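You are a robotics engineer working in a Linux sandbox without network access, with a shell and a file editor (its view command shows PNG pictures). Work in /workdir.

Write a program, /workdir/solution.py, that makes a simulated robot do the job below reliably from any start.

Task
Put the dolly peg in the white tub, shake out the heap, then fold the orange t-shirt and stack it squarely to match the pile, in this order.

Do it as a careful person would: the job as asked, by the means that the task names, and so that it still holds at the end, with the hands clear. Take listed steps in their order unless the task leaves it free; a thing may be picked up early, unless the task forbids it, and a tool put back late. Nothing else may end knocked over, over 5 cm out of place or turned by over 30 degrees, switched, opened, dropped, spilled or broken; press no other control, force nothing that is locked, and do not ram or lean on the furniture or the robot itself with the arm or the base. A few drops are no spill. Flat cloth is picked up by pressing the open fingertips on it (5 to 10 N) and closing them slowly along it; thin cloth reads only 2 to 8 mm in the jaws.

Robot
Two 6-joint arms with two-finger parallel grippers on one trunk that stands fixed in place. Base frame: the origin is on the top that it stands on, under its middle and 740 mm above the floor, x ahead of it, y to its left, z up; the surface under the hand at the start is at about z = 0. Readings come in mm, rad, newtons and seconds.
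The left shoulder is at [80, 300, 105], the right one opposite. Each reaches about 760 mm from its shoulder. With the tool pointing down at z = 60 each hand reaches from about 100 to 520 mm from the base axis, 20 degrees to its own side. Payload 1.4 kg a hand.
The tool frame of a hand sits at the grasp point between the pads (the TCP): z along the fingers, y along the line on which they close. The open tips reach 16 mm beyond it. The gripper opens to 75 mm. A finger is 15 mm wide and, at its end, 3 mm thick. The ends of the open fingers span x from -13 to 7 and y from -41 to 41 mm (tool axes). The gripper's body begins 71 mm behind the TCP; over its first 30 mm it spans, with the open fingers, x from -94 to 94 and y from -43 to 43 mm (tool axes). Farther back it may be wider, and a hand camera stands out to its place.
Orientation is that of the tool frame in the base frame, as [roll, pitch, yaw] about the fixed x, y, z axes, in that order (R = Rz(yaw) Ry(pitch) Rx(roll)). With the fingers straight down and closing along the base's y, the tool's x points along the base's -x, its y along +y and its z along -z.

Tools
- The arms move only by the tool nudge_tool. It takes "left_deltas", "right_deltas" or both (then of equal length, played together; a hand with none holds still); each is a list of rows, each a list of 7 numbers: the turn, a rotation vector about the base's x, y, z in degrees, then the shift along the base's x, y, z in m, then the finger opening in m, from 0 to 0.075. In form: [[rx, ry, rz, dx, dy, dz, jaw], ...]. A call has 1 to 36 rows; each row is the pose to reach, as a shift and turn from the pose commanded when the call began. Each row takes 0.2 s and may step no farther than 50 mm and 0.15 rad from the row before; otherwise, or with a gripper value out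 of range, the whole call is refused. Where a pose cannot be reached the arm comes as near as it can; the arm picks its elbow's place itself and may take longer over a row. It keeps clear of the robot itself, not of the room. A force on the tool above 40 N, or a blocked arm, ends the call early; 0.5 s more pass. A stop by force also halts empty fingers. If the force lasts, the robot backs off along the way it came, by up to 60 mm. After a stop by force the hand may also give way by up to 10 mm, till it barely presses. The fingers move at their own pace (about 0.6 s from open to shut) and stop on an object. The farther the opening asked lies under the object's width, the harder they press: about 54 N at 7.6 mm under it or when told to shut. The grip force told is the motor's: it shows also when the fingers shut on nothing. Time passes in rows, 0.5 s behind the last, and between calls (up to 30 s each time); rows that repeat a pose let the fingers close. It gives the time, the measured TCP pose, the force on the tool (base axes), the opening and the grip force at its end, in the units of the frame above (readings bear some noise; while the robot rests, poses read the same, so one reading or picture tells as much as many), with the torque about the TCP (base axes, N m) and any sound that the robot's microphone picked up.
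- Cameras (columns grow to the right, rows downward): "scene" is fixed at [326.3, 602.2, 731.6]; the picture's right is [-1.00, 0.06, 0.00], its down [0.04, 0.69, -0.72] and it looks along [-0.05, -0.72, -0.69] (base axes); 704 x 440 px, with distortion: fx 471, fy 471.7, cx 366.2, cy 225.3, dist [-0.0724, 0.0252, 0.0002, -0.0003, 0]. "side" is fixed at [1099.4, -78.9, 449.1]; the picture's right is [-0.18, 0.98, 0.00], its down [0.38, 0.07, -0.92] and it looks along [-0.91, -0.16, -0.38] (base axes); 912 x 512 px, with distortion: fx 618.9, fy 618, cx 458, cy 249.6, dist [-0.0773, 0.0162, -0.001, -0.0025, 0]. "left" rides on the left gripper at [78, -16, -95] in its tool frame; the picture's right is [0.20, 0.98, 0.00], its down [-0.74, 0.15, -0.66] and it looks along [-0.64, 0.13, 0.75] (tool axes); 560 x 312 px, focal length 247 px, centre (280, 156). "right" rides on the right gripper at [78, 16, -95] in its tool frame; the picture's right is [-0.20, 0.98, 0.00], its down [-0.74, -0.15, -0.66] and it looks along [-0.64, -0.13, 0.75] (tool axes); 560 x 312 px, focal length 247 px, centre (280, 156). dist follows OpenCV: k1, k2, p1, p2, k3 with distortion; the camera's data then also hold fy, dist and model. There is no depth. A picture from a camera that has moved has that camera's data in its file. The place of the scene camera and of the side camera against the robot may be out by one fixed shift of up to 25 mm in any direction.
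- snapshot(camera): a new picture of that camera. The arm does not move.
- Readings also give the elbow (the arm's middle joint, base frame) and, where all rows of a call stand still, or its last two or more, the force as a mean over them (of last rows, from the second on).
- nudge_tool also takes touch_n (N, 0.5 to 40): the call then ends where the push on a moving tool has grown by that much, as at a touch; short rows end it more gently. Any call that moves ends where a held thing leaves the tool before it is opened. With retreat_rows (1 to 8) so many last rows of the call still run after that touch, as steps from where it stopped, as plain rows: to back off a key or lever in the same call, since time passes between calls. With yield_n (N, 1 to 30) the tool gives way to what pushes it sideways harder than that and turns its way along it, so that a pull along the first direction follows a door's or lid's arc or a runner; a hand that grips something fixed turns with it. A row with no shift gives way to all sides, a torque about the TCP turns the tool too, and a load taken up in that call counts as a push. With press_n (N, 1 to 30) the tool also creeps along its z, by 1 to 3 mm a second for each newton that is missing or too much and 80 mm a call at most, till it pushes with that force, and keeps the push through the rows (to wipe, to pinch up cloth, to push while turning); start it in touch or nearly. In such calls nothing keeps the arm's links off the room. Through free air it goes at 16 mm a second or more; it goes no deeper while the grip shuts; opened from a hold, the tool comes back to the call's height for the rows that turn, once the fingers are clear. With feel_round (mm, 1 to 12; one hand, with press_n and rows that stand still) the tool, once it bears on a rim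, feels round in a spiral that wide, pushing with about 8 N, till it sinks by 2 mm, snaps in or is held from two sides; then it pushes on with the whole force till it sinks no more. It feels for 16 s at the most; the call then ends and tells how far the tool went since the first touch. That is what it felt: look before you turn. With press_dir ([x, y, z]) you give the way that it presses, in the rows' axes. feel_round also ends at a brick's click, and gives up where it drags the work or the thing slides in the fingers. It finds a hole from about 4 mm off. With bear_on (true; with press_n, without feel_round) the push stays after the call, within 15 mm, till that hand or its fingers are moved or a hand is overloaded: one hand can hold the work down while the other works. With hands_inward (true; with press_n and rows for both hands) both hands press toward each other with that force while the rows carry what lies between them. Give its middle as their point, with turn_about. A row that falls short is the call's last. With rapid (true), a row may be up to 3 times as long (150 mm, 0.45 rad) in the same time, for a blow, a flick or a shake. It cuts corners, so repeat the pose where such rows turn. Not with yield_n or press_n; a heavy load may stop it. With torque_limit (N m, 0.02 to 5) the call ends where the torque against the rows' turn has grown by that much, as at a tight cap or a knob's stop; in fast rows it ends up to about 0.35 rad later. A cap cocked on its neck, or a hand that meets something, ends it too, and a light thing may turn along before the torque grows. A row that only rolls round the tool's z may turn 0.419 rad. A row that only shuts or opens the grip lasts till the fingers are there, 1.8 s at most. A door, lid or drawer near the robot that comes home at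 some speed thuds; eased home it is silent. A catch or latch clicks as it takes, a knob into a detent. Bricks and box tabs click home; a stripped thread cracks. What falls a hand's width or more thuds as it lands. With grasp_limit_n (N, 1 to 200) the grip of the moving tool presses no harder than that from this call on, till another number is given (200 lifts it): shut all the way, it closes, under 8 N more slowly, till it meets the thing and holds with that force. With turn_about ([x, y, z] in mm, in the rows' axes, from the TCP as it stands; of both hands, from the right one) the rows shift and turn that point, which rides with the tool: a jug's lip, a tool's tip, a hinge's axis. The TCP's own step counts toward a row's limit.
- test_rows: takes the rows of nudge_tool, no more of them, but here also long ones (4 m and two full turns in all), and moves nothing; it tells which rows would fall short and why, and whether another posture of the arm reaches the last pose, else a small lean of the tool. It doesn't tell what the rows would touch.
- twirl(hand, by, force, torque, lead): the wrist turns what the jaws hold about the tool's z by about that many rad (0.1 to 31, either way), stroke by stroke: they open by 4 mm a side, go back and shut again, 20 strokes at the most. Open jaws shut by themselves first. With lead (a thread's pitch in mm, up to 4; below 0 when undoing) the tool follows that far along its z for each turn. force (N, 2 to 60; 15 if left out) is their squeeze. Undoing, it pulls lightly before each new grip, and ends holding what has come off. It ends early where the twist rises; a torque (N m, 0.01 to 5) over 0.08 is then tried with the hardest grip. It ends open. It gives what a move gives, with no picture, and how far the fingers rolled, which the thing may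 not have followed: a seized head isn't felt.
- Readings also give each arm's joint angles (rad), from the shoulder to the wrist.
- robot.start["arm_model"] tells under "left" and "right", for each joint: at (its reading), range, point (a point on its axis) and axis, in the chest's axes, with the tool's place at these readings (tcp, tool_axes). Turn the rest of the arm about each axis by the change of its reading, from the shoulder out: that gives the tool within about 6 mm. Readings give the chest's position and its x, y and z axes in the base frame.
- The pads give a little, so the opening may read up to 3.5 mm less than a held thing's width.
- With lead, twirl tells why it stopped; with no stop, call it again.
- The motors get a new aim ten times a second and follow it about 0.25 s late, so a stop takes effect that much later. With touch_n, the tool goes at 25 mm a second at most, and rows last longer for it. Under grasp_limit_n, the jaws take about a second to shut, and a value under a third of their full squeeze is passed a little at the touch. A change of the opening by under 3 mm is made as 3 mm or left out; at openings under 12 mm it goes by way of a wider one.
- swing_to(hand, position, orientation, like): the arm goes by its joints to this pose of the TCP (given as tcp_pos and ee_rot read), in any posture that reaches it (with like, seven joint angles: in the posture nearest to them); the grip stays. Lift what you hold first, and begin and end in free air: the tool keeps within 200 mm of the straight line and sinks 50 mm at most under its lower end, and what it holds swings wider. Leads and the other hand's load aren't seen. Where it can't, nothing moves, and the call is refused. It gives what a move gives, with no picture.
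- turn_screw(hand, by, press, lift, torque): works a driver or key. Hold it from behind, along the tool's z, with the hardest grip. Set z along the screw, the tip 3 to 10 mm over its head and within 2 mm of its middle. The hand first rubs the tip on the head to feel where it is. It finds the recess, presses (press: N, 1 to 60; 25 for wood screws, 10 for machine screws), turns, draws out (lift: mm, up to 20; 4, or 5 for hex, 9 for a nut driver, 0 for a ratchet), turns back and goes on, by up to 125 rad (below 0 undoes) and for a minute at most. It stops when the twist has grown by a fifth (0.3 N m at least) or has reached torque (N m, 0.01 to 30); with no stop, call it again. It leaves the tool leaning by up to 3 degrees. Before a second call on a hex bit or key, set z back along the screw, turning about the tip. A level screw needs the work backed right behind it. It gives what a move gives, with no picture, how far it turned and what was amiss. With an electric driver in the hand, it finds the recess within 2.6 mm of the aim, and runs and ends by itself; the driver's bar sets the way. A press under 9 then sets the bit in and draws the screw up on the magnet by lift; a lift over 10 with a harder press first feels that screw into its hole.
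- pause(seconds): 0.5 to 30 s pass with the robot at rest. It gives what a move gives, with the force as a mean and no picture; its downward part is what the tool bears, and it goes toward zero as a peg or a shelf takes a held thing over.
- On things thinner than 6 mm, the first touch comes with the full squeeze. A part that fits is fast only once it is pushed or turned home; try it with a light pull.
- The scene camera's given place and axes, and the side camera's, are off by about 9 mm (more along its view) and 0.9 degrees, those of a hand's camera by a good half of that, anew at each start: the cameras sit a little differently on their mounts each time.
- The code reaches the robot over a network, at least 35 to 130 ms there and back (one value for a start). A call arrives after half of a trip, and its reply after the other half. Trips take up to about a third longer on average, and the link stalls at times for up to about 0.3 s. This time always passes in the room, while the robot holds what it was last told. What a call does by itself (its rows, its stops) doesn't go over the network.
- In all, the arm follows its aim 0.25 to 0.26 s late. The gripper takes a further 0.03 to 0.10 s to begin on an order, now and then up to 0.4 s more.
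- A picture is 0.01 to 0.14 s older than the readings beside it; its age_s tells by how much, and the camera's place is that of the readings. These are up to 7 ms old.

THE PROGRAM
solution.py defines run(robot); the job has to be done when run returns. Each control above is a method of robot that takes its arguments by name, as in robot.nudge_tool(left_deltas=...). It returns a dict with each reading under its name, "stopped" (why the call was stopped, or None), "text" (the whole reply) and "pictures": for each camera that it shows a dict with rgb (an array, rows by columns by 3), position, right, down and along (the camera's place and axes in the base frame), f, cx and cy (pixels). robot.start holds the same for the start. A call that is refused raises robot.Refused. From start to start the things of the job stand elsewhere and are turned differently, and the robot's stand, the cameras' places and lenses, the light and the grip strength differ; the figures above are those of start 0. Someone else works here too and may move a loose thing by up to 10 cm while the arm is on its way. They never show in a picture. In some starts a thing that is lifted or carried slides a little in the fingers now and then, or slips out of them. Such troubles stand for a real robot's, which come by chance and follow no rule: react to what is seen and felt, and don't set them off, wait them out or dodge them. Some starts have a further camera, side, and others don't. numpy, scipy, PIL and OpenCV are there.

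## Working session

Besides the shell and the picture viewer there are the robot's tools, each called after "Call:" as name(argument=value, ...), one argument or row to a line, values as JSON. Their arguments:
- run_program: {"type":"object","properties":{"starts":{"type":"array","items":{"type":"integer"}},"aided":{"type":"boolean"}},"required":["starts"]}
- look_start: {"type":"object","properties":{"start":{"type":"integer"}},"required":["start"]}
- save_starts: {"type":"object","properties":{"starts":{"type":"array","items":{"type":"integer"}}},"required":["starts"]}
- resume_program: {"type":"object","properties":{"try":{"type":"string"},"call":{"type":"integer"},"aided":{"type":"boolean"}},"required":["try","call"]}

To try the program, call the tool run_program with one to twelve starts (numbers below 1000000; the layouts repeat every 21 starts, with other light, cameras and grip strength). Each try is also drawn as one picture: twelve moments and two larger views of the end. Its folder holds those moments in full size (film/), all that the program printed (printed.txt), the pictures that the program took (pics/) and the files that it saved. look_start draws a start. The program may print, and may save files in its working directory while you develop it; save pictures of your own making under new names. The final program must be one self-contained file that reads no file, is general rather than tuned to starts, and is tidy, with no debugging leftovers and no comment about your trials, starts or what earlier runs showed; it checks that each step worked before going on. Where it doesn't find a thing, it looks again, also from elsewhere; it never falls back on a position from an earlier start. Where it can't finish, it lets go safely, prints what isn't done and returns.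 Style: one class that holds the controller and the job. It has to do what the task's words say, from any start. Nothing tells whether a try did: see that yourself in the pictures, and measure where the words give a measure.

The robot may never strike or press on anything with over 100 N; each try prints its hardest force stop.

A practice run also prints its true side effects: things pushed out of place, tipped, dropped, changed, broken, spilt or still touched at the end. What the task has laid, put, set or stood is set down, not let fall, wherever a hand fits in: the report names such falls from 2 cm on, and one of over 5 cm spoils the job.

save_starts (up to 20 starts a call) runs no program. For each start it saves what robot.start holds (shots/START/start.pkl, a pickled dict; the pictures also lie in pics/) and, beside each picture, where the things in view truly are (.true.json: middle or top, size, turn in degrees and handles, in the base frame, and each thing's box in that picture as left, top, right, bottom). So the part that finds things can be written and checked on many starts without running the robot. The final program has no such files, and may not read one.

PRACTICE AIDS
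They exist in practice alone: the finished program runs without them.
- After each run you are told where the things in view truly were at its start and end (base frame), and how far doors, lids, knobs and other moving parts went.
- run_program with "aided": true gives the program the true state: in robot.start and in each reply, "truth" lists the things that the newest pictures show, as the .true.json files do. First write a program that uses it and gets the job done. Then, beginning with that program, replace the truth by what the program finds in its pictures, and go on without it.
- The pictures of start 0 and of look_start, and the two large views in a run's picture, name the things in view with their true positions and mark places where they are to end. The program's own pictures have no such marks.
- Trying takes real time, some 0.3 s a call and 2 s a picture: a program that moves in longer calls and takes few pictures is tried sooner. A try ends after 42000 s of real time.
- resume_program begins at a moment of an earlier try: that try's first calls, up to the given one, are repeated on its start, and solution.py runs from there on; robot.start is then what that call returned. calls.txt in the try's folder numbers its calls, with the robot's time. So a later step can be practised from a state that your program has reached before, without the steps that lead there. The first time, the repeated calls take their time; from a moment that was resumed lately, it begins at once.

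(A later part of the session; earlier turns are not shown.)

```bash
cd /workdir && ls src dev && wc -l src/* && cat src/00_head.py src/10_kin.py src/20_motion.py
```

```text
dev:
__pycache__
base.py
cal.pkl
cal.py
cal2.py
cal3.py
col.py
coll.py
cov.py
crop.py
design.py
design2.py
dry.py
dyn.py
ed.py
kin.py
lab.py
last.sh
lib.py
looks.py
mock.py
montage.py
orth.py
ov.py
plan.py
show.py
sides.py
st.sh
strokes.sh
sv.py
touch.py
trk.py

src:
00_head.py
10_kin.py
20_motion.py
30_vision.py
40_peg.py
50_cloth.py
60_unfold.py
70_fold.py
80_pile.py
90_job.py
   80 src/00_head.py
  130 src/10_kin.py
  133 src/20_motion.py
  215 src/30_vision.py
   80 src/40_peg.py
  131 src/50_cloth.py
  174 src/60_unfold.py
   91 src/70_fold.py
  124 src/80_pile.py
   29 src/90_job.py
 1187 total
"""Peg into the tub, then shake out, fold and stack the t-shirt. Units are mm and rad."""
import re

import cv2
import numpy as np
from scipy.ndimage import map_coordinates
from scipy.optimize import least_squares
from scipy.spatial.transform import Rotation

PI = np.pi
UP = np.array([0.0, 0.0, 1.0])
HANDS = ('left', 'right')
SIDE = {'left': 1, 'right': -1}

# Arm geometry.
BASE_X, BASE_Y, SHOULDER_R, SHOULDER_Z = 60.0, 300.0, 20.0, 105.0
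UPPER_ARM, FOREARM, BEND, WRIST, HAND, HAND_OFFSET = 264.0, 252.3, 0.2402, 74.4, 165.9, 44.0
LOW = np.array([-2.583, -1.535, 0.035, -1.535, 0.035, -2.059])
HIGH = np.array([3.019, 2.059, 3.054, 1.535, 3.106, 2.059])
FRICTION = np.radians([0.35, 0.85, 1.0, 1.5, 0.95, 0.8])
STIFFNESS = np.array([80, 80, 80, 10, 10, 10]) * 1000.0
TIP, CLEAR = 16.0, 40.0
BODY = np.array([[94, y, z] for y in (-30, 30) for z in (-107, -83)]
                + [[x, y, -71] for x in (-94, 20) for y in (-43, 43)]
                + [[-94, y, -240] for y in (-35, 35)], float)
# Balls (x, y, z, radius) that fill the gripper, the wrist, the forearm and the upper arm, each in its own axes.
BALLS = [np.array(part, float) for part in (
    [[-4, 0, -7, 18], [-30, 0, -48, 24], [-44, 32, -84, 18], [-44, -36, -84, 18], [-88, 0, -82, 24],
     [-44, 0, -132, 28], [117, -24, -110, 19], [60, -14, -126, 10], [15, -10, -145, 10]],
    [[0, 0, 0, 30], [-45, 0, 0, 28], [-87, 0, -5, 32], [0, 0, -72, 40]],
    [[0, 0, -67, 34], [0, 0, -130, 37], [0, 0, -185, 38], [10, 0, -250, 58]],
    [[0, 0, 170, 45], [0, 0, 90, 45], [0, 0, 0, 55]])]
RADII = np.concatenate(BALLS)[:, 3]
# The same with the room that the hand and the wrist need from their own upper arm.
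PADDED = RADII[:13] + np.where(np.arange(13) == 6, 2, 32)
MAST = np.array([[-5.0, 0, 35, 60], [-20, 0, 130, 45], [BASE_X, BASE_Y, 40, 55], [BASE_X, -BASE_Y, 40, 55]])

# Hand cameras.
FOCAL, CENTRE = 247.0, np.array([280.0, 156.0])
APEX = np.array([6.0, 0.0, TIP])
MAT = np.array([112.0, 131.0, 113.0])

# Postures from which a hand's camera overlooks the table; both arms share those for calibration.
SURVEY = [{'left': [-0.39, -0.36, 1.64, 1.32, 0.69, 1.92], 'right': [0.08, -0.07, 1.52, 1.4, 0.57, 1.9]},
          {'left': [-0.16, -0.04, 1.35, 1.37, 1.04, 1.36], 'right': [-0.13, -0.2, 1.51, 1.38, 1.03, 1.35]},
          {'left': [0.41, -0.04, 1.67, 1.36, 0.98, 1.23], 'right': [0.41, 0.37, 1.25, 0.95, 1.08, 1.4]}]
PARK = [-0.4, -0.5, 1.4, 1.45, 1.57, 0.0]
CALIBRATION = [[0.29, 0.10, 1.45, 1.40, 1.71, -0.67], [0.89, -0.49, 2.14, 1.16, 2.60, -1.70],
               [0.55, 0.55, 0.90, 1.24, 2.34, -1.84], [0.27, -0.15, 1.72, 1.32, 1.22, 0.49],
               [-0.17, -0.26, 1.86, 1.39, 1.25, 1.66], [-0.41, -0.31, 2.01, 1.28, 0.51, 1.82]]

# The table top: roughly its right, left and near edges, and the grid of its map.
TABLE = np.array([-415.0, 398.0, -55.0])
CELL, ORIGIN, GRID = 2.0, np.array([0.0, -420.0]), (420, 500)
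# The line (y) along which the shirt is laid out.
MIDDLE = 45.0
# The force (N) with which the fingertips are pressed on cloth, beyond the joints' friction.
PINCH = 5.0
# The pile: its height, how its weight spreads, how far off it can be pressed, and with what force (N).
PILE, GYRATION, REACH, PRESS = 42.0, 120.0, 712.0, 12.0


class Mishap(RuntimeError):
    """A step went wrong in a way that a new look and a new try may mend."""


class Job:
    """The controller of the two arms and the job that they do."""

    def __init__(self, robot):
        self.robot, self.state = robot, robot.start
        self.error = {h: np.zeros(12) for h in HANDS}
        self.table = np.append(TABLE, 0.0)
        self.command = {h: self.reading(h) for h in HANDS}
        self.goal = {h: self.reading(h) for h in HANDS}
        self.lead = {h: np.zeros(6) for h in HANDS}
        self.jaw = {h: 75.0 for h in HANDS}
        self.adrift = set()
        self.fingers, self.balance = {}, {h: np.ones(3) for h in HANDS}
        self.blocks, self.depth = {}, 0.0

    # ---- Kinematics ----

    @staticmethod
    def forward(hand, q):
        """Tool position and axes for joint angles (any number of sets)."""
        s, q = SIDE[hand], np.asarray(q, float)
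        yaw, fore, lean = -s * q[..., 0], q[..., 1] + q[..., 2] - BEND, q[..., 1:4].sum(-1)
        r = SHOULDER_R + UPPER_ARM * np.sin(q[..., 1]) + FOREARM * np.sin(fore) + WRIST * np.sin(lean)
        z = SHOULDER_Z + UPPER_ARM * np.cos(q[..., 1]) + FOREARM * np.cos(fore) + WRIST * np.cos(lean)
        axes = Job.euler('ZYX', yaw, lean, s * (PI / 2 - q[..., 4])) @ Job.euler('ZYX', -s * q[..., 5], 0, 0)
        wrist = np.stack([BASE_X + r * np.cos(yaw), s * BASE_Y + r * np.sin(yaw), z], -1)
        return wrist + axes @ [HAND_OFFSET, 0, HAND], axes

    @staticmethod
    def inverse(hand, point, axes):
        """Joint angles for tool poses, and how far each stays from the limits."""
        s = SIDE[hand]
        w = point - axes @ [HAND_OFFSET, 0, HAND] - [BASE_X, s * BASE_Y, SHOULDER_Z]
        yaw = np.arctan2(w[..., 1], w[..., 0])
        cos, sin = np.cos(yaw)[..., None], np.sin(yaw)[..., None]
        ahead = cos * axes[..., 0, :] + sin * axes[..., 1, :]
        across = cos * axes[..., 1, :] - sin * axes[..., 0, :]
        lean = (np.arctan2(ahead[..., 2], axes[..., 2, 2]) + PI / 4) % (2 * PI) - PI / 4
        r = np.hypot(w[..., 0], w[..., 1]) - SHOULDER_R - WRIST * np.sin(lean)
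        z = w[..., 2] - WRIST * np.cos(lean)
        stretch = (r * r + z * z - UPPER_ARM ** 2 - FOREARM ** 2) / (2 * UPPER_ARM * FOREARM)
        elbow = np.arccos(np.clip(stretch, -1, 1))
        shoulder = np.arctan2(r, z) - np.arctan2(FOREARM * np.sin(elbow), UPPER_ARM + FOREARM * np.cos(elbow))
        q = np.stack([-s * yaw, shoulder, elbow + BEND, lean - shoulder - elbow - BEND,
                      PI / 2 + s * np.arcsin(np.clip(across[..., 2], -1, 1)),
                      -s * np.arctan2(across[..., 0], across[..., 1])], -1)
        bent = np.where(stretch > 1, 10 * (1 - stretch), elbow) - 0.2
        return q, np.minimum(np.minimum(q - LOW, HIGH - q).min(-1), bent)

    @staticmethod
    def euler(order, *angles):
        angles = np.stack(np.broadcast_arrays(*angles), -1)
        return Rotation.from_euler(order, angles.reshape(-1, 3)).as_matrix().reshape(angles.shape + (3,))

    @staticmethod
    def tool(heading, pitch=0.0, roll=0.0):
        """Fingers down with the camera toward heading; pitch points them away from the camera."""
        return Job.euler('ZYX', heading + PI, PI - pitch, roll)

    @staticmethod
    def unit(angle):
        return np.array([np.cos(angle), np.sin(angle)])

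    @staticmethod
    def heading(vector):
        return np.arctan2(vector[1], vector[0])

    @staticmethod
    def wrap(angle):
        return (angle + PI) % (2 * PI) - PI

    def balls(self, hand, q):
        """Centres of the balls that fill an arm."""
        s, q = SIDE[hand], np.asarray(q, float)
        point, axes = self.forward(hand, q)
        links = [self.euler('ZYX', -s * q[..., 0], lean, 0)
                 for lean in (q[..., 1:4].sum(-1), q[..., 1] + q[..., 2] - BEND, q[..., 1])]
        wrist = point - axes @ [HAND_OFFSET, 0, HAND]
        fourth = wrist - WRIST * links[0][..., 2]
        shoulder = fourth - FOREARM * links[1][..., 2] - UPPER_ARM * links[2][..., 2]
        return np.concatenate([origin[..., None, :] + (part[:, :3] * [1, s, 1]) @ np.swapaxes(frame, -1, -2)
                               for part, origin, frame in zip(BALLS, (point, wrist, fourth, shoulder), (axes, *links))], -2)

    @staticmethod
    def gap(first, second, first_radii=RADII, second_radii=RADII):
        apart = np.linalg.norm(first[..., :, None, :] - second[..., None, :, :], axis=-1)
        return (apart - first_radii[:, None] - second_radii).min((-1, -2))

    def headroom(self, balls, radii):
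        """The least distance of sets of balls from the things that stand on the table."""
        least = np.full(balls.shape[:-2], 100.0)
        for block in self.blocks.values():
            inside = (balls - np.append(block['centre'], 0)) @ self.euler('ZYX', block['along'], 0, 0)
            beyond = abs(inside) - [block['length'] / 2, block['width'] / 2, block['height']]
            apart = np.linalg.norm(np.maximum(beyond, 0), axis=-1) + np.minimum(beyond.max(-1), 0)
            least = np.minimum(least, (apart - radii).min(-1))
        return least

    def crowding(self, q):
        """By how much postures come too near to the robot itself and to the things on the table."""
        balls = {h: self.balls(h, q[h]) for h in q}
        short = sum(np.maximum(-self.gap(b[..., :13, :], b[..., -3:, :], PADDED, RADII[-3:]), 0)
                    + np.maximum(-self.gap(b[..., :13, :], MAST[:, :3], RADII[:13], MAST[:, 3]), 0)
                    + np.maximum(12 - self.headroom(b[..., 1:13, :], RADII[1:13]), 0) for b in balls.values())
        both = [balls[h] if h in q else self.balls(h, self.goal[h]) for h in HANDS]
        return short + np.maximum(CLEAR - self.gap(*both), 0)

    def postures(self, points, wanted, near=None, level=False, floor=10.0, ahead=0.0):
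        """Joint angles that bring hands to points, clear of each other, with tools nearest to the wanted axes.

        With near, they keep close to those angles; with level, the two fingertips of a hand are equally high;
        with ahead, the points lie that far beyond the grasp points.
        """
        rng = np.random.default_rng(0)

        def rate(hand, axes):
            point = points[hand] - ahead * axes[..., 2]
            q, margin = self.inverse(hand, point, axes)
            cost = ((axes - wanted[hand]) ** 2).sum((1, 2)) + 100 * np.maximum(0.12 - margin, 0)
            cost += 0.3 * np.maximum(floor - (point[:, 2:] + axes[:, 2] @ BODY.T).min(1), 0)
            cost += 150 * level * axes[:, 2, 1] ** 2
            return q, cost if near is None else cost + 0.2 * ((q - near[hand]) ** 2).sum(1)

        best = {}
        for hand in points:
            tries = np.concatenate([wanted[hand][None], Rotation.random(3000, random_state=1).as_matrix()])
            best[hand] = tries[np.argsort(rate(hand, tries)[1])[:4]]
        for spread in (0.35, 0.25, 0.15, 0.1, 0.05, 0.03, 0.015):
            tries, q, cost = {}, {}, 0
            for hand in points:
                turns = rng.normal(0, spread, (4, 150, 3)) * (rng.random((4, 150, 1)) < 0.75)
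                turns[:, 0] = 0
                tries[hand] = Rotation.from_rotvec(turns.reshape(-1, 3)).as_matrix() @ np.repeat(best[hand], 150, 0)
                q[hand], own = rate(hand, tries[hand])
                cost = cost + own
            order = np.argsort(cost + 0.06 * self.crowding(q))
            best = {h: tries[h][order[:4]] for h in points}
        for hand in points:
            if self.inverse(hand, points[hand] - ahead * best[hand][0][:, 2], best[hand][0])[1] < 0:
                raise Mishap(f'the {hand} hand does not reach {np.round(points[hand])}')
        return {h: q[h][order[0]] for h in points}

    def posture(self, hand, point, wanted, **options):
        return self.postures({hand: np.asarray(point, float)}, {hand: wanted}, **options)[hand]

    # ---- Motion ----

    def reading(self, hand):
        return np.delete(np.array(self.state[hand + '_joint angles'], float), 2)

    def joints(self, hand):
        return self.reading(hand) + self.error[hand][:6]

    def place(self, hand):
        """Where the tool is."""
        return self.forward(hand, self.joints(hand))[0]

    def aim(self, hand):
        """The pose that the tool was last sent to."""
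        return self.forward(hand, self.goal[hand])

    def width(self, hand):
        return self.state[hand + '_grip_width']

    def send(self, commands, jaws, **options):
        """Plays rows of joint commands and openings; goes on after a row that falls only a little short."""
        rows, rapid = {}, False
        for hand, q in commands.items():
            points, axes = self.forward(hand, np.vstack([self.command[hand], q]))
            turns = Rotation.from_matrix(axes @ axes[0].T)
            steps = np.linalg.norm(np.diff(points, axis=0), axis=1)
            rapid |= bool(steps.max() > 49.5 or (turns[1:] * turns[:-1].inv()).magnitude().max() > 0.148)
            rows[hand + '_deltas'] = np.c_[turns[1:].as_rotvec(degrees=True), (points[1:] - points[0]) / 1000,
                                           np.asarray(jaws[hand]) / 1000].round(7).tolist()
        self.state = self.robot.nudge_tool(**rows, **options, rapid=rapid)
        text, count = self.state['text'], len(q)
        ended = re.search(r'(?:stopped in|as the arm can:) row (\d+)', text)
        played = min(int(ended[1]), count) if ended else count
        for hand, q in commands.items():
            self.command[hand], self.jaw[hand] = q[played - 1], jaws[hand][played - 1]
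        if not ended and not self.state['stopped']:
            return
        self.adrift.update(commands)
        short = np.array(re.findall(r'short by ([\d.]+) mm and ([\d.]+) rad', text), float)
        if self.state['stopped'] or not len(short) or (short > [12, 0.12]).any():
            for hand in HANDS if self.state['stopped'] else commands:
                if self.state['stopped']:
                    self.command[hand] = self.reading(hand)
                self.goal[hand], self.lead[hand] = self.command[hand] + self.error[hand][:6], np.zeros(6)
            raise Mishap('a move was cut short')
        if played < count:
            self.send({h: q[played:] for h, q in commands.items()}, {h: j[played:] for h, j in jaws.items()}, **options)

    def move(self, ways, jaws=None, step=30.0, hold=0, rows=1):
        """Leads the hands together through their postures, commanding ahead of the joints' friction."""
        paths = {h: [self.goal[h]] for h in ways}
        for leg in zip(*(np.reshape(way, (-1, 6)) for way in ways.values())):
            count = rows
            for hand, q in zip(ways, leg):
                points, axes = self.forward(hand, np.linspace(paths[hand][-1], q, 9))
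                turn = Rotation.from_matrix(axes[1:] @ axes[:-1].transpose(0, 2, 1)).magnitude().max()
                shift = np.linalg.norm(np.diff(points, axis=0), axis=1).max()
                count = max(count, int(np.ceil(8 * shift / step)), int(np.ceil(8 * turn / min(0.1 + step / 400, 0.33))))
            for hand, q in zip(ways, leg):
                paths[hand] += list(np.linspace(paths[hand][-1], q, count + 1)[1:])
        commands, openings = {}, {}
        for hand, path in paths.items():
            jaw = (jaws or {}).get(hand, self.jaw[hand])
            openings[hand] = [*np.linspace(self.jaw[hand], jaw, len(path))[1:], *[jaw] * hold]
            commands[hand] = []
            for q in path[1:] + path[-1:] * hold:
                self.lead[hand] = np.clip(self.lead[hand] + 3 * (q - self.goal[hand]), -FRICTION, FRICTION)
                self.goal[hand] = q
                commands[hand].append(self.joint_command(hand))
        for first in range(0, len(commands[hand]), 36):
            part = slice(first, first + 36)
            self.send({h: commands[h][part] for h in ways}, {h: openings[h][part] for h in ways})

    def joint_command(self, hand):
        q = self.goal[hand] - self.error[hand][:6] + self.lead[hand]
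        return np.clip(q, LOW + [0, 0, BEND + 0.05, 0, 0, 0] + 0.01, HIGH - 0.01)

    def settle(self, hands, within=3.0):
        """Takes out what friction has left of the way to the goal."""
        hands = [h for h in hands if np.linalg.norm(self.place(h) - self.aim(h)[0]) > within]
        for hand in hands:
            miss, pull = self.goal[hand] - self.joints(hand), self.command[hand] - self.reading(hand)
            ahead = np.sign(miss) * np.clip(pull * np.sign(miss), FRICTION, 2 * FRICTION)
            self.lead[hand] = np.where(abs(miss) < 0.003, pull - miss, ahead)
        if hands:
            self.send({h: [self.joint_command(h)] for h in hands}, {h: [self.jaw[h]] for h in hands})

    def shifted(self, shifts, postures=None):
        """Postures (the last goals, unless others are given) with the tools moved by shifts."""
        postures, points, axes, moved = postures or self.goal, {}, {}, {}
        for hand, shift in shifts.items():
            point, axes[hand] = self.forward(hand, postures[hand])
            points[hand] = point + shift
            moved[hand], margin = self.inverse(hand, points[hand], axes[hand])
            if margin < 0.05:
                del moved[hand]
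        if len(moved) == len(shifts) and (self.crowding(moved) < 8 or max(s[2] for s in shifts.values()) < 0):
            return moved
        return self.postures(points, axes, near=postures)

    def touch_down(self, postures, depth):
        """Goes to postures and from there gently down by a depth."""
        ways = {}
        for hand, q in postures.items():
            point, axes = self.forward(hand, q)
            ways[hand] = [q, *self.inverse(hand, point - np.outer([0.4, 0.7, 1], depth * UP), axes)[0]]
        self.move(ways, step=22, hold=1)

    def load(self, hand, q, force):
        """How far the joints' command must lie beyond a posture for the tool to push with a force."""
        point, axes = self.forward(hand, q + np.r_[np.zeros((1, 6)), 1e-3 * np.eye(6)])
        tips = point + TIP * axes[..., 2]
        return (tips[1:] - tips[0]) / 1e-3 @ force / STIFFNESS

    def set_jaws(self, jaws):
        self.send({h: [self.command[h]] for h in jaws}, {h: [jaw] for h, jaw in jaws.items()})

    def rise(self, hands, height=170.0):
        """Lifts hands straight up to a height."""
        low = {h: (height - self.aim(h)[0][2]) * UP for h in hands if self.aim(h)[0][2] < height - 5}
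        if low:
            self.move(self.shifted(low), step=60)

    def regain(self, hand):
        """Sets the command anew after a move that was cut short, since rows count from the command."""
        point, axes = self.forward(hand, self.command[hand])
        try:
            self.state = self.robot.swing_to(hand=hand, position=point.tolist(),
                                             orientation=Rotation.from_matrix(axes).as_euler('xyz').tolist())
            self.adrift.discard(hand)
        except self.robot.Refused:
            pass
```

```bash
cd /workdir && cat src/70_fold.py src/80_pile.py src/90_job.py
```

```text
    # ---- Folding ----

    def measure(self, outline):
        """The frame of a shirt that lies with its neck far: the hem's middle, the axes (left, ahead), the outline in them."""
        points, turn = outline.astype(float), 0.0
        for _ in range(3):
            axes = np.array([self.unit(turn + PI / 2), self.unit(turn)])
            u, v = axes @ points.T
            collar = np.mean([points[(v + 0.15 * side * u).argmax()] for side in (1, -1)], 0)
            band = (v > v.min() + 60) & (v < v.min() + 160)
            middle = (u[band].min() + u[band].max()) / 2
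            sides = [np.median(u[band & side]) for side in (u > middle, u < middle)]
            turn = self.heading(collar - np.array([np.mean(sides), v.min() + 110]) @ axes)
        hem = np.median(v[(v < v.min() + 60) & (abs(u - middle) < 70)])
        return {'origin': np.array([np.mean(sides), hem]) @ axes, 'axes': axes,
                'width': sides[0] - sides[1], 'length': collar @ axes[1] - hem}

    def side(self, outline, out):
        """The middle of the straight side of an outline to which out leads, and the direction square to that side."""
        left = out[::-1] * [-1, 1]
        u, v = outline @ left, outline @ out
        stations = np.linspace(u.min(), u.max(), 24)[3:-3]
        reach = np.array([v[abs(u - s) < 4].max() for s in stations])
        slope = np.median((reach[9:] - reach[:9]) / (stations[9:] - stations[:9]))
        middle = stations.mean() * left + np.median(reach - slope * (stations - stations.mean())) * out
        return middle, (out - slope * left) / np.hypot(1, slope)

    @staticmethod
    def crossing(outline, point, along):
        """Where a line enters and leaves an outline; the end to which it leads comes first."""
        v = ((outline - point) @ along)[abs((outline - point) @ (along[::-1] * [-1, 1])) < 3]
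        if len(v) < 2:
            raise Mishap('the shirt does not lie as it should')
        return point + v.max() * along, point + v.min() * along

    def take_line(self, ends, axes, opening, inward):
        """Takes the ends (for the left hand, for the right) of a line across the shirt; gives the distance of the hands."""
        out = (ends[0] - ends[1]) / np.linalg.norm(ends[0] - ends[1])
        self.pinch({h: self.spot(end, SIDE[h] * out, -inward * SIDE[h] * out, axes[h], 8.0) for h, end in zip(HANDS, ends)}, opening)
        return np.linalg.norm(self.fingertips('left') - self.fingertips('right'))

    def tuck_left(self, outline):
        """Hangs the shirt from the line of its first fold and lays it across the table on the short flap, neck to the left."""
        shirt = self.measure(outline)
        left, ahead = shirt['axes']
        ends = self.crossing(outline, shirt['origin'] + 99 * left, ahead)
        span = self.take_line(ends, self.facing(0.0, self.heading(ahead) - PI / 2, True), *self.P['t1'])
        span = self.hang(370, span - 10, True)
        way = ((500, 375), (530, 335), (445, 220), (355, 120), (280, 55), (225, 28), (180, 8))
        axes = self.facing(0.3, 0.0, True)
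        self.carry(self.course([self.pair(x, z, span, 0.0) for x, z in way],
                               [{h: self.leaning(a, [self.P['trail'] * (z < 100), 0]) for h, a in axes.items()} for _, z in way]))
        self.release(30.0)

    def tuck_right(self, outline):
        """Lifts the line of the second fold until the flap beyond it hangs, and lays it back on that flap."""
        middle, near = self.side(outline, self.unit(PI))
        turn = self.heading(-near)
        ends = self.crossing(outline, middle - 195 * near, self.unit(turn + PI / 2))
        axes = self.facing(0.25, turn)
        span = self.take_line(ends, axes, *self.P['t2'])
        held = np.mean([self.fingertips(h)[:2] for h in HANDS], 0)
        way = self.P['way']
        self.carry(self.course([self.pair((held + d * near)[0], z, span + 6, (held + d * near)[1], turn) for d, z in way],
                               [{h: self.leaning(a, self.P['trail'] * (z < 60) * near) for h, a in axes.items()} for _, z in way]), step=35)
        self.release(30.0)

    def take_strip(self, outline, length):
        """Takes both sides of the strip at a length from its collar; gives the distance of the hands."""
        middle, near = self.side(outline, self.unit(PI))
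        collar = near[::-1] * [1, -1]
        ends = self.crossing(outline, middle + (((outline - middle) @ collar).max() - length) * collar, near)
        return self.take_line(ends, self.astride(self.heading(collar)), *self.P['t3'])

    def astride(self, collar):
        """Tools that hold the sides of a strip whose collar has a heading, the left hand on its left."""
        return {h: self.tool(collar + PI * (h == 'right') + self.P['twist'], self.P['lean']) for h in HANDS}

    def lay_on(self, pile, span):
        """Lifts the held strip until its halves hang, and draws it over the pile from the collar's end to the other."""
        turn, collar = pile['along'], self.unit(pile['along'])
        edge = pile['centre'] + pile['length'] / 2 * collar
        x, y = np.mean([self.fingertips(h)[:2] for h in HANDS], 0)
        way = [self.pair(x, 130, span, y, turn), self.pair(x + 30, 280, span, y, turn)]
        for along, z in ((-10, 300), (0, 262), (70, 205), (140, 135), (195, 80), (pile['length'] - 8, 58)):
            x, y = edge - along * collar
            way.append(self.pair(x, z, span, y, turn))
        self.carry(self.course(way, self.astride(turn)), step=25, hold=1)
        self.settle(HANDS)
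        self.release(35.0, {h: 20 * self.unit(turn + SIDE[h] * PI / 2) - 10 * collar for h in HANDS})

    # ---- The pile ----

    def find_pile(self, views, known=None):
        """The pile, with the heading of its collar: near to that of a known one, else away from the star on its top."""
        known = known or {'colours': ['blue'], 'height': PILE, 'along': None}
        collar = known['along']
        for outline in self.outlines(self.chart(views, known['colours'], known['height'] - 8), 15000):
            pile = self.box(outline)
            if 200 < pile['length'] < 320 and 165 < pile['width'] < 270:
                inside = cv2.fillConvexPoly(np.zeros(GRID, np.uint8), np.int32((cv2.convexHull(outline) - ORIGIN) / CELL), 1)
                star = np.argwhere((self.chart(views, ['white'], PILE) > 0.5) & (cv2.erode(inside, np.ones((15, 15))) > 0))
                if collar is None and len(star) > 50:
                    collar = self.heading(pile['centre'] - ORIGIN - CELL * star.mean(0)[::-1])
                if collar is not None:
                    return {**known, **pile, 'along': collar + self.wrap(4 * (pile['along'] - collar)) / 4}
        return None

    def astray(self, thing, centre, along):
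        """Roughly how far the edges of a thing lie from those at a pose."""
        return np.hypot(np.linalg.norm(thing['centre'] - centre), 120 * self.wrap(thing['along'] - along))

    def plan_stroke(self, pile, centre, along, pushed):
        """The first of a few straight strokes that take the pile to a pose: hand, start, end, the fingers' heading.

        A stroke drags on the top or pushes on a side; the pile follows the fingertip like a trailer.
        Points in the plane are complex numbers here.
        """
        rng, half = np.random.default_rng(0), np.array([pile['length'], pile['width']]) / 2
        ring = np.exp(2j * PI * np.arange(24) / 24)
        ring = half[0] * np.clip(1.42 * ring.real, -1, 1) + 1j * half[1] * np.clip(1.42 * ring.imag, -1, 1)
        far = self.astray(pile, centre, along)
        longest, weights = min(22, 5 + far / 4), (0.15, 0.2, 0.25, 0.3, 1.0) if far > 150 else (0.5, 0.5, 1.0)
        hands = HANDS if pushed else HANDS[1:]
        bases = np.array([[BASE_X + 1j * SIDE[h] * BASE_Y] for h in hands])

        def crowded(points, room):
            return np.maximum(room - self.headroom(np.stack([points.real, points.imag, 0 * points.real], -1), 0), 0)

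        def rate(plans):
            middle, turn, cost, strokes = complex(*pile['centre']), np.full(len(plans), pile['along']), 0, []
            for (a, b, c, d), weight in zip(plans.transpose(1, 2, 0), weights):
                collar = np.exp(1j * turn)
                if pushed:
                    a, b = np.array([a, b]) / np.maximum(abs(a), abs(b))
                    inward = -collar * np.where(abs(a) > abs(b), a, 1j * b)
                    grip = a * (half[0] - 28) + 1j * b * (half[1] - 28) - 28 * inward / collar
                    step, tip = 0.45 * longest * (1 + d) * inward * np.exp(0.2j * c), middle + grip * collar
                    start, finger = tip - 40 * inward, inward * np.exp(1j * np.angle((tip - bases) / inward).clip(-1, 1))
                    cost += crowded(start[:, None], 40)
                else:
                    grip, step = a * (half[0] - 42) + 1j * b * (half[1] - 36), longest * (c + 1j * d)
                    start = tip = middle + grip * collar
                    finger = (tip - bases) / abs(tip - bases)
                    cost += 3 * np.maximum(abs(a), abs(b)) ** 4 + 4 * np.maximum((step / finger[0]).real, 0)
                reach = np.max([abs(p - 130 * finger - bases) + 130 for p in (start, tip + 5 * step)], 0)
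                strokes.append((reach, start, tip + 5 * step, np.angle(finger)))
                over = reach.min(0) - REACH
                cost += 20 * (len(strokes) == 1) * np.maximum(3 - abs(step), 0)
                cost += 5 * np.maximum(over, 0) + np.maximum(over + 50, 0) * (0.2 * (not pushed) + abs(step) / 60) + 0.1 * abs(step)
                for _ in range(5):
                    arm = grip * np.exp(1j * turn)
                    swing = (arm.conj() * step).imag / (GYRATION ** 2 + abs(arm) ** 2)
                    middle, turn = middle + step - 1j * swing * arm, turn + swing
                    cost += 3 * crowded(middle[:, None] + np.exp(1j * turn)[:, None] * ring, 28)
                cost += weight * np.hypot(abs(middle - complex(*centre)), 120 * self.wrap(turn - along))
            return cost, strokes[0]

        best = rng.uniform(-1, 1, (1000, len(weights), 4))
        for spread in 0.5 * 0.92 ** np.arange(36):
            plans = np.r_[best, best[rng.integers(len(best), size=400)] + rng.normal(0, spread, (400, *best[0].shape))].clip(-1, 1)
            cost, first = rate(plans)
            best = plans[np.argsort(cost)[:20]]
        reach, start, end, headings = (part[..., cost.argmin()] for part in first)
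        return hands[reach.argmin()], *(np.array([p.real, p.imag]) for p in (start, end)), headings[reach.argmin()]

    def slide(self, hand, start, end, axes, height, press=0.0):
        """Draws shut fingertips along a line at a height or, with a force, pressed on what they find there."""
        def posture(point, z):
            return self.posture(hand, np.append(point, z), axes, ahead=TIP, floor=20.0)

        ahead = (end - start) / np.linalg.norm(end - start)
        self.move({HANDS[hand == 'left']: PARK}, step=90)
        self.move({hand: [posture(start, z) for z in (150, height + 40)]}, {hand: 0.0}, step=90, hold=1)
        self.touch_down({hand: posture(start, height + 16)}, 22.0 if press else 14.0)
        point, turned = self.forward(hand, self.joints(hand))
        found = point[2] + TIP * turned[2, 2]
        if found > height + (22 if press else 14):
            raise Mishap('the fingers have come down on something else')
        height = found - 1 if press else height
        way = [posture(p, height) for p in np.linspace(start, end, 2 + int(np.linalg.norm(end - start) / 50))]
        loaded = [q + self.load(hand, q, press * np.append(0.3 * ahead, -1)) for q in way]
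        self.move({hand: [way[0] + self.load(hand, way[0], -press * UP), *loaded]}, step=14, hold=1)
        back = end if press else end - 25 * ahead
        self.move({hand: [way[-1], posture(back, height + 25), posture(back, 150)]}, step=45)
        if hand == 'left':
            self.move({hand: PARK}, step=90)

    def stroke(self, pile, hand, start, end, heading, pushed):
        """Pushes the lowest shirt just above the table, or drags the pile by its top, where only steep fingers hold."""
        if not pushed:
            return self.slide(hand, start, end, self.euler('ZYZ', heading, PI / 2 + 1.1, -1.9 * SIDE[hand]), pile['height'], PRESS)
        contact = start + 40 * (end - start) / np.linalg.norm(end - start)
        self.blocks['pile'] = pile
        q = self.posture(hand, np.append(contact, 9.0), self.euler('ZYZ', heading, PI / 2 + self.P['pitch'], -1.65 * SIDE[hand]), ahead=TIP, floor=20.0)
        del self.blocks['pile']
        return self.slide(hand, start, end, self.forward(hand, q)[1], self.P['z'])

    def look_at_pile(self, pile):
        return self.search('pile', lambda views: self.find_pile(views, pile), pile['centre'])

    def move_pile(self, pile, centre, along, within, pushed):
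        """Brings the pile to a pose, stroke by stroke; gives it as it is seen there."""
        del self.blocks['pile']
        for _ in range(14):
            if self.astray(pile, centre, along) < within:
                break
            try:
                self.stroke(pile, *self.plan_stroke(pile, centre, along, pushed), pushed)
            except Mishap:
                self.rise(HANDS)
            pile = self.look_at_pile(pile)
        self.blocks['pile'] = pile
        return pile

    # ---- The job ----

    def attempt(self, step, *arguments):
        """Does a step on the shirt's outline; after a mishap, lets go, looks anew and grasps a little deeper."""
        for depth in (0.0, 7.0, 12.0):
            self.depth = depth
            try:
                return step(self.cloth(self.survey()), *arguments)
            except Mishap:
                self.put_down()
        raise Mishap('the shirt keeps escaping the fingers')

    def fold(self):
        """Folds both sides of the flat shirt under, which leaves a strip that lies across the table."""
        self.attempt(self.tuck_left)
        self.attempt(self.tuck_right)

    def stack(self, home):
        """Brings the pile within reach of both hands, folds the strip onto it and pushes it back."""
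        outline = self.cloth(self.survey())
        self.blocks['shirt'] = {**self.box(outline), 'height': 15.0}
        beside = np.array([self.side(outline, self.unit(0))[0][0] + 135, 0.0])
        pile = self.move_pile(home, beside, np.clip(home['along'], 1.4, 1.75), 25, False)
        del self.blocks['shirt']
        self.lay_on(pile, self.attempt(self.take_strip, pile['length'] + 5))
        self.survey()
        pile = self.look_at_pile({**pile, 'colours': ['blue', 'orange'], 'height': PILE + 14})
        self.move_pile(pile, home['centre'], home['along'], 28, True)
```

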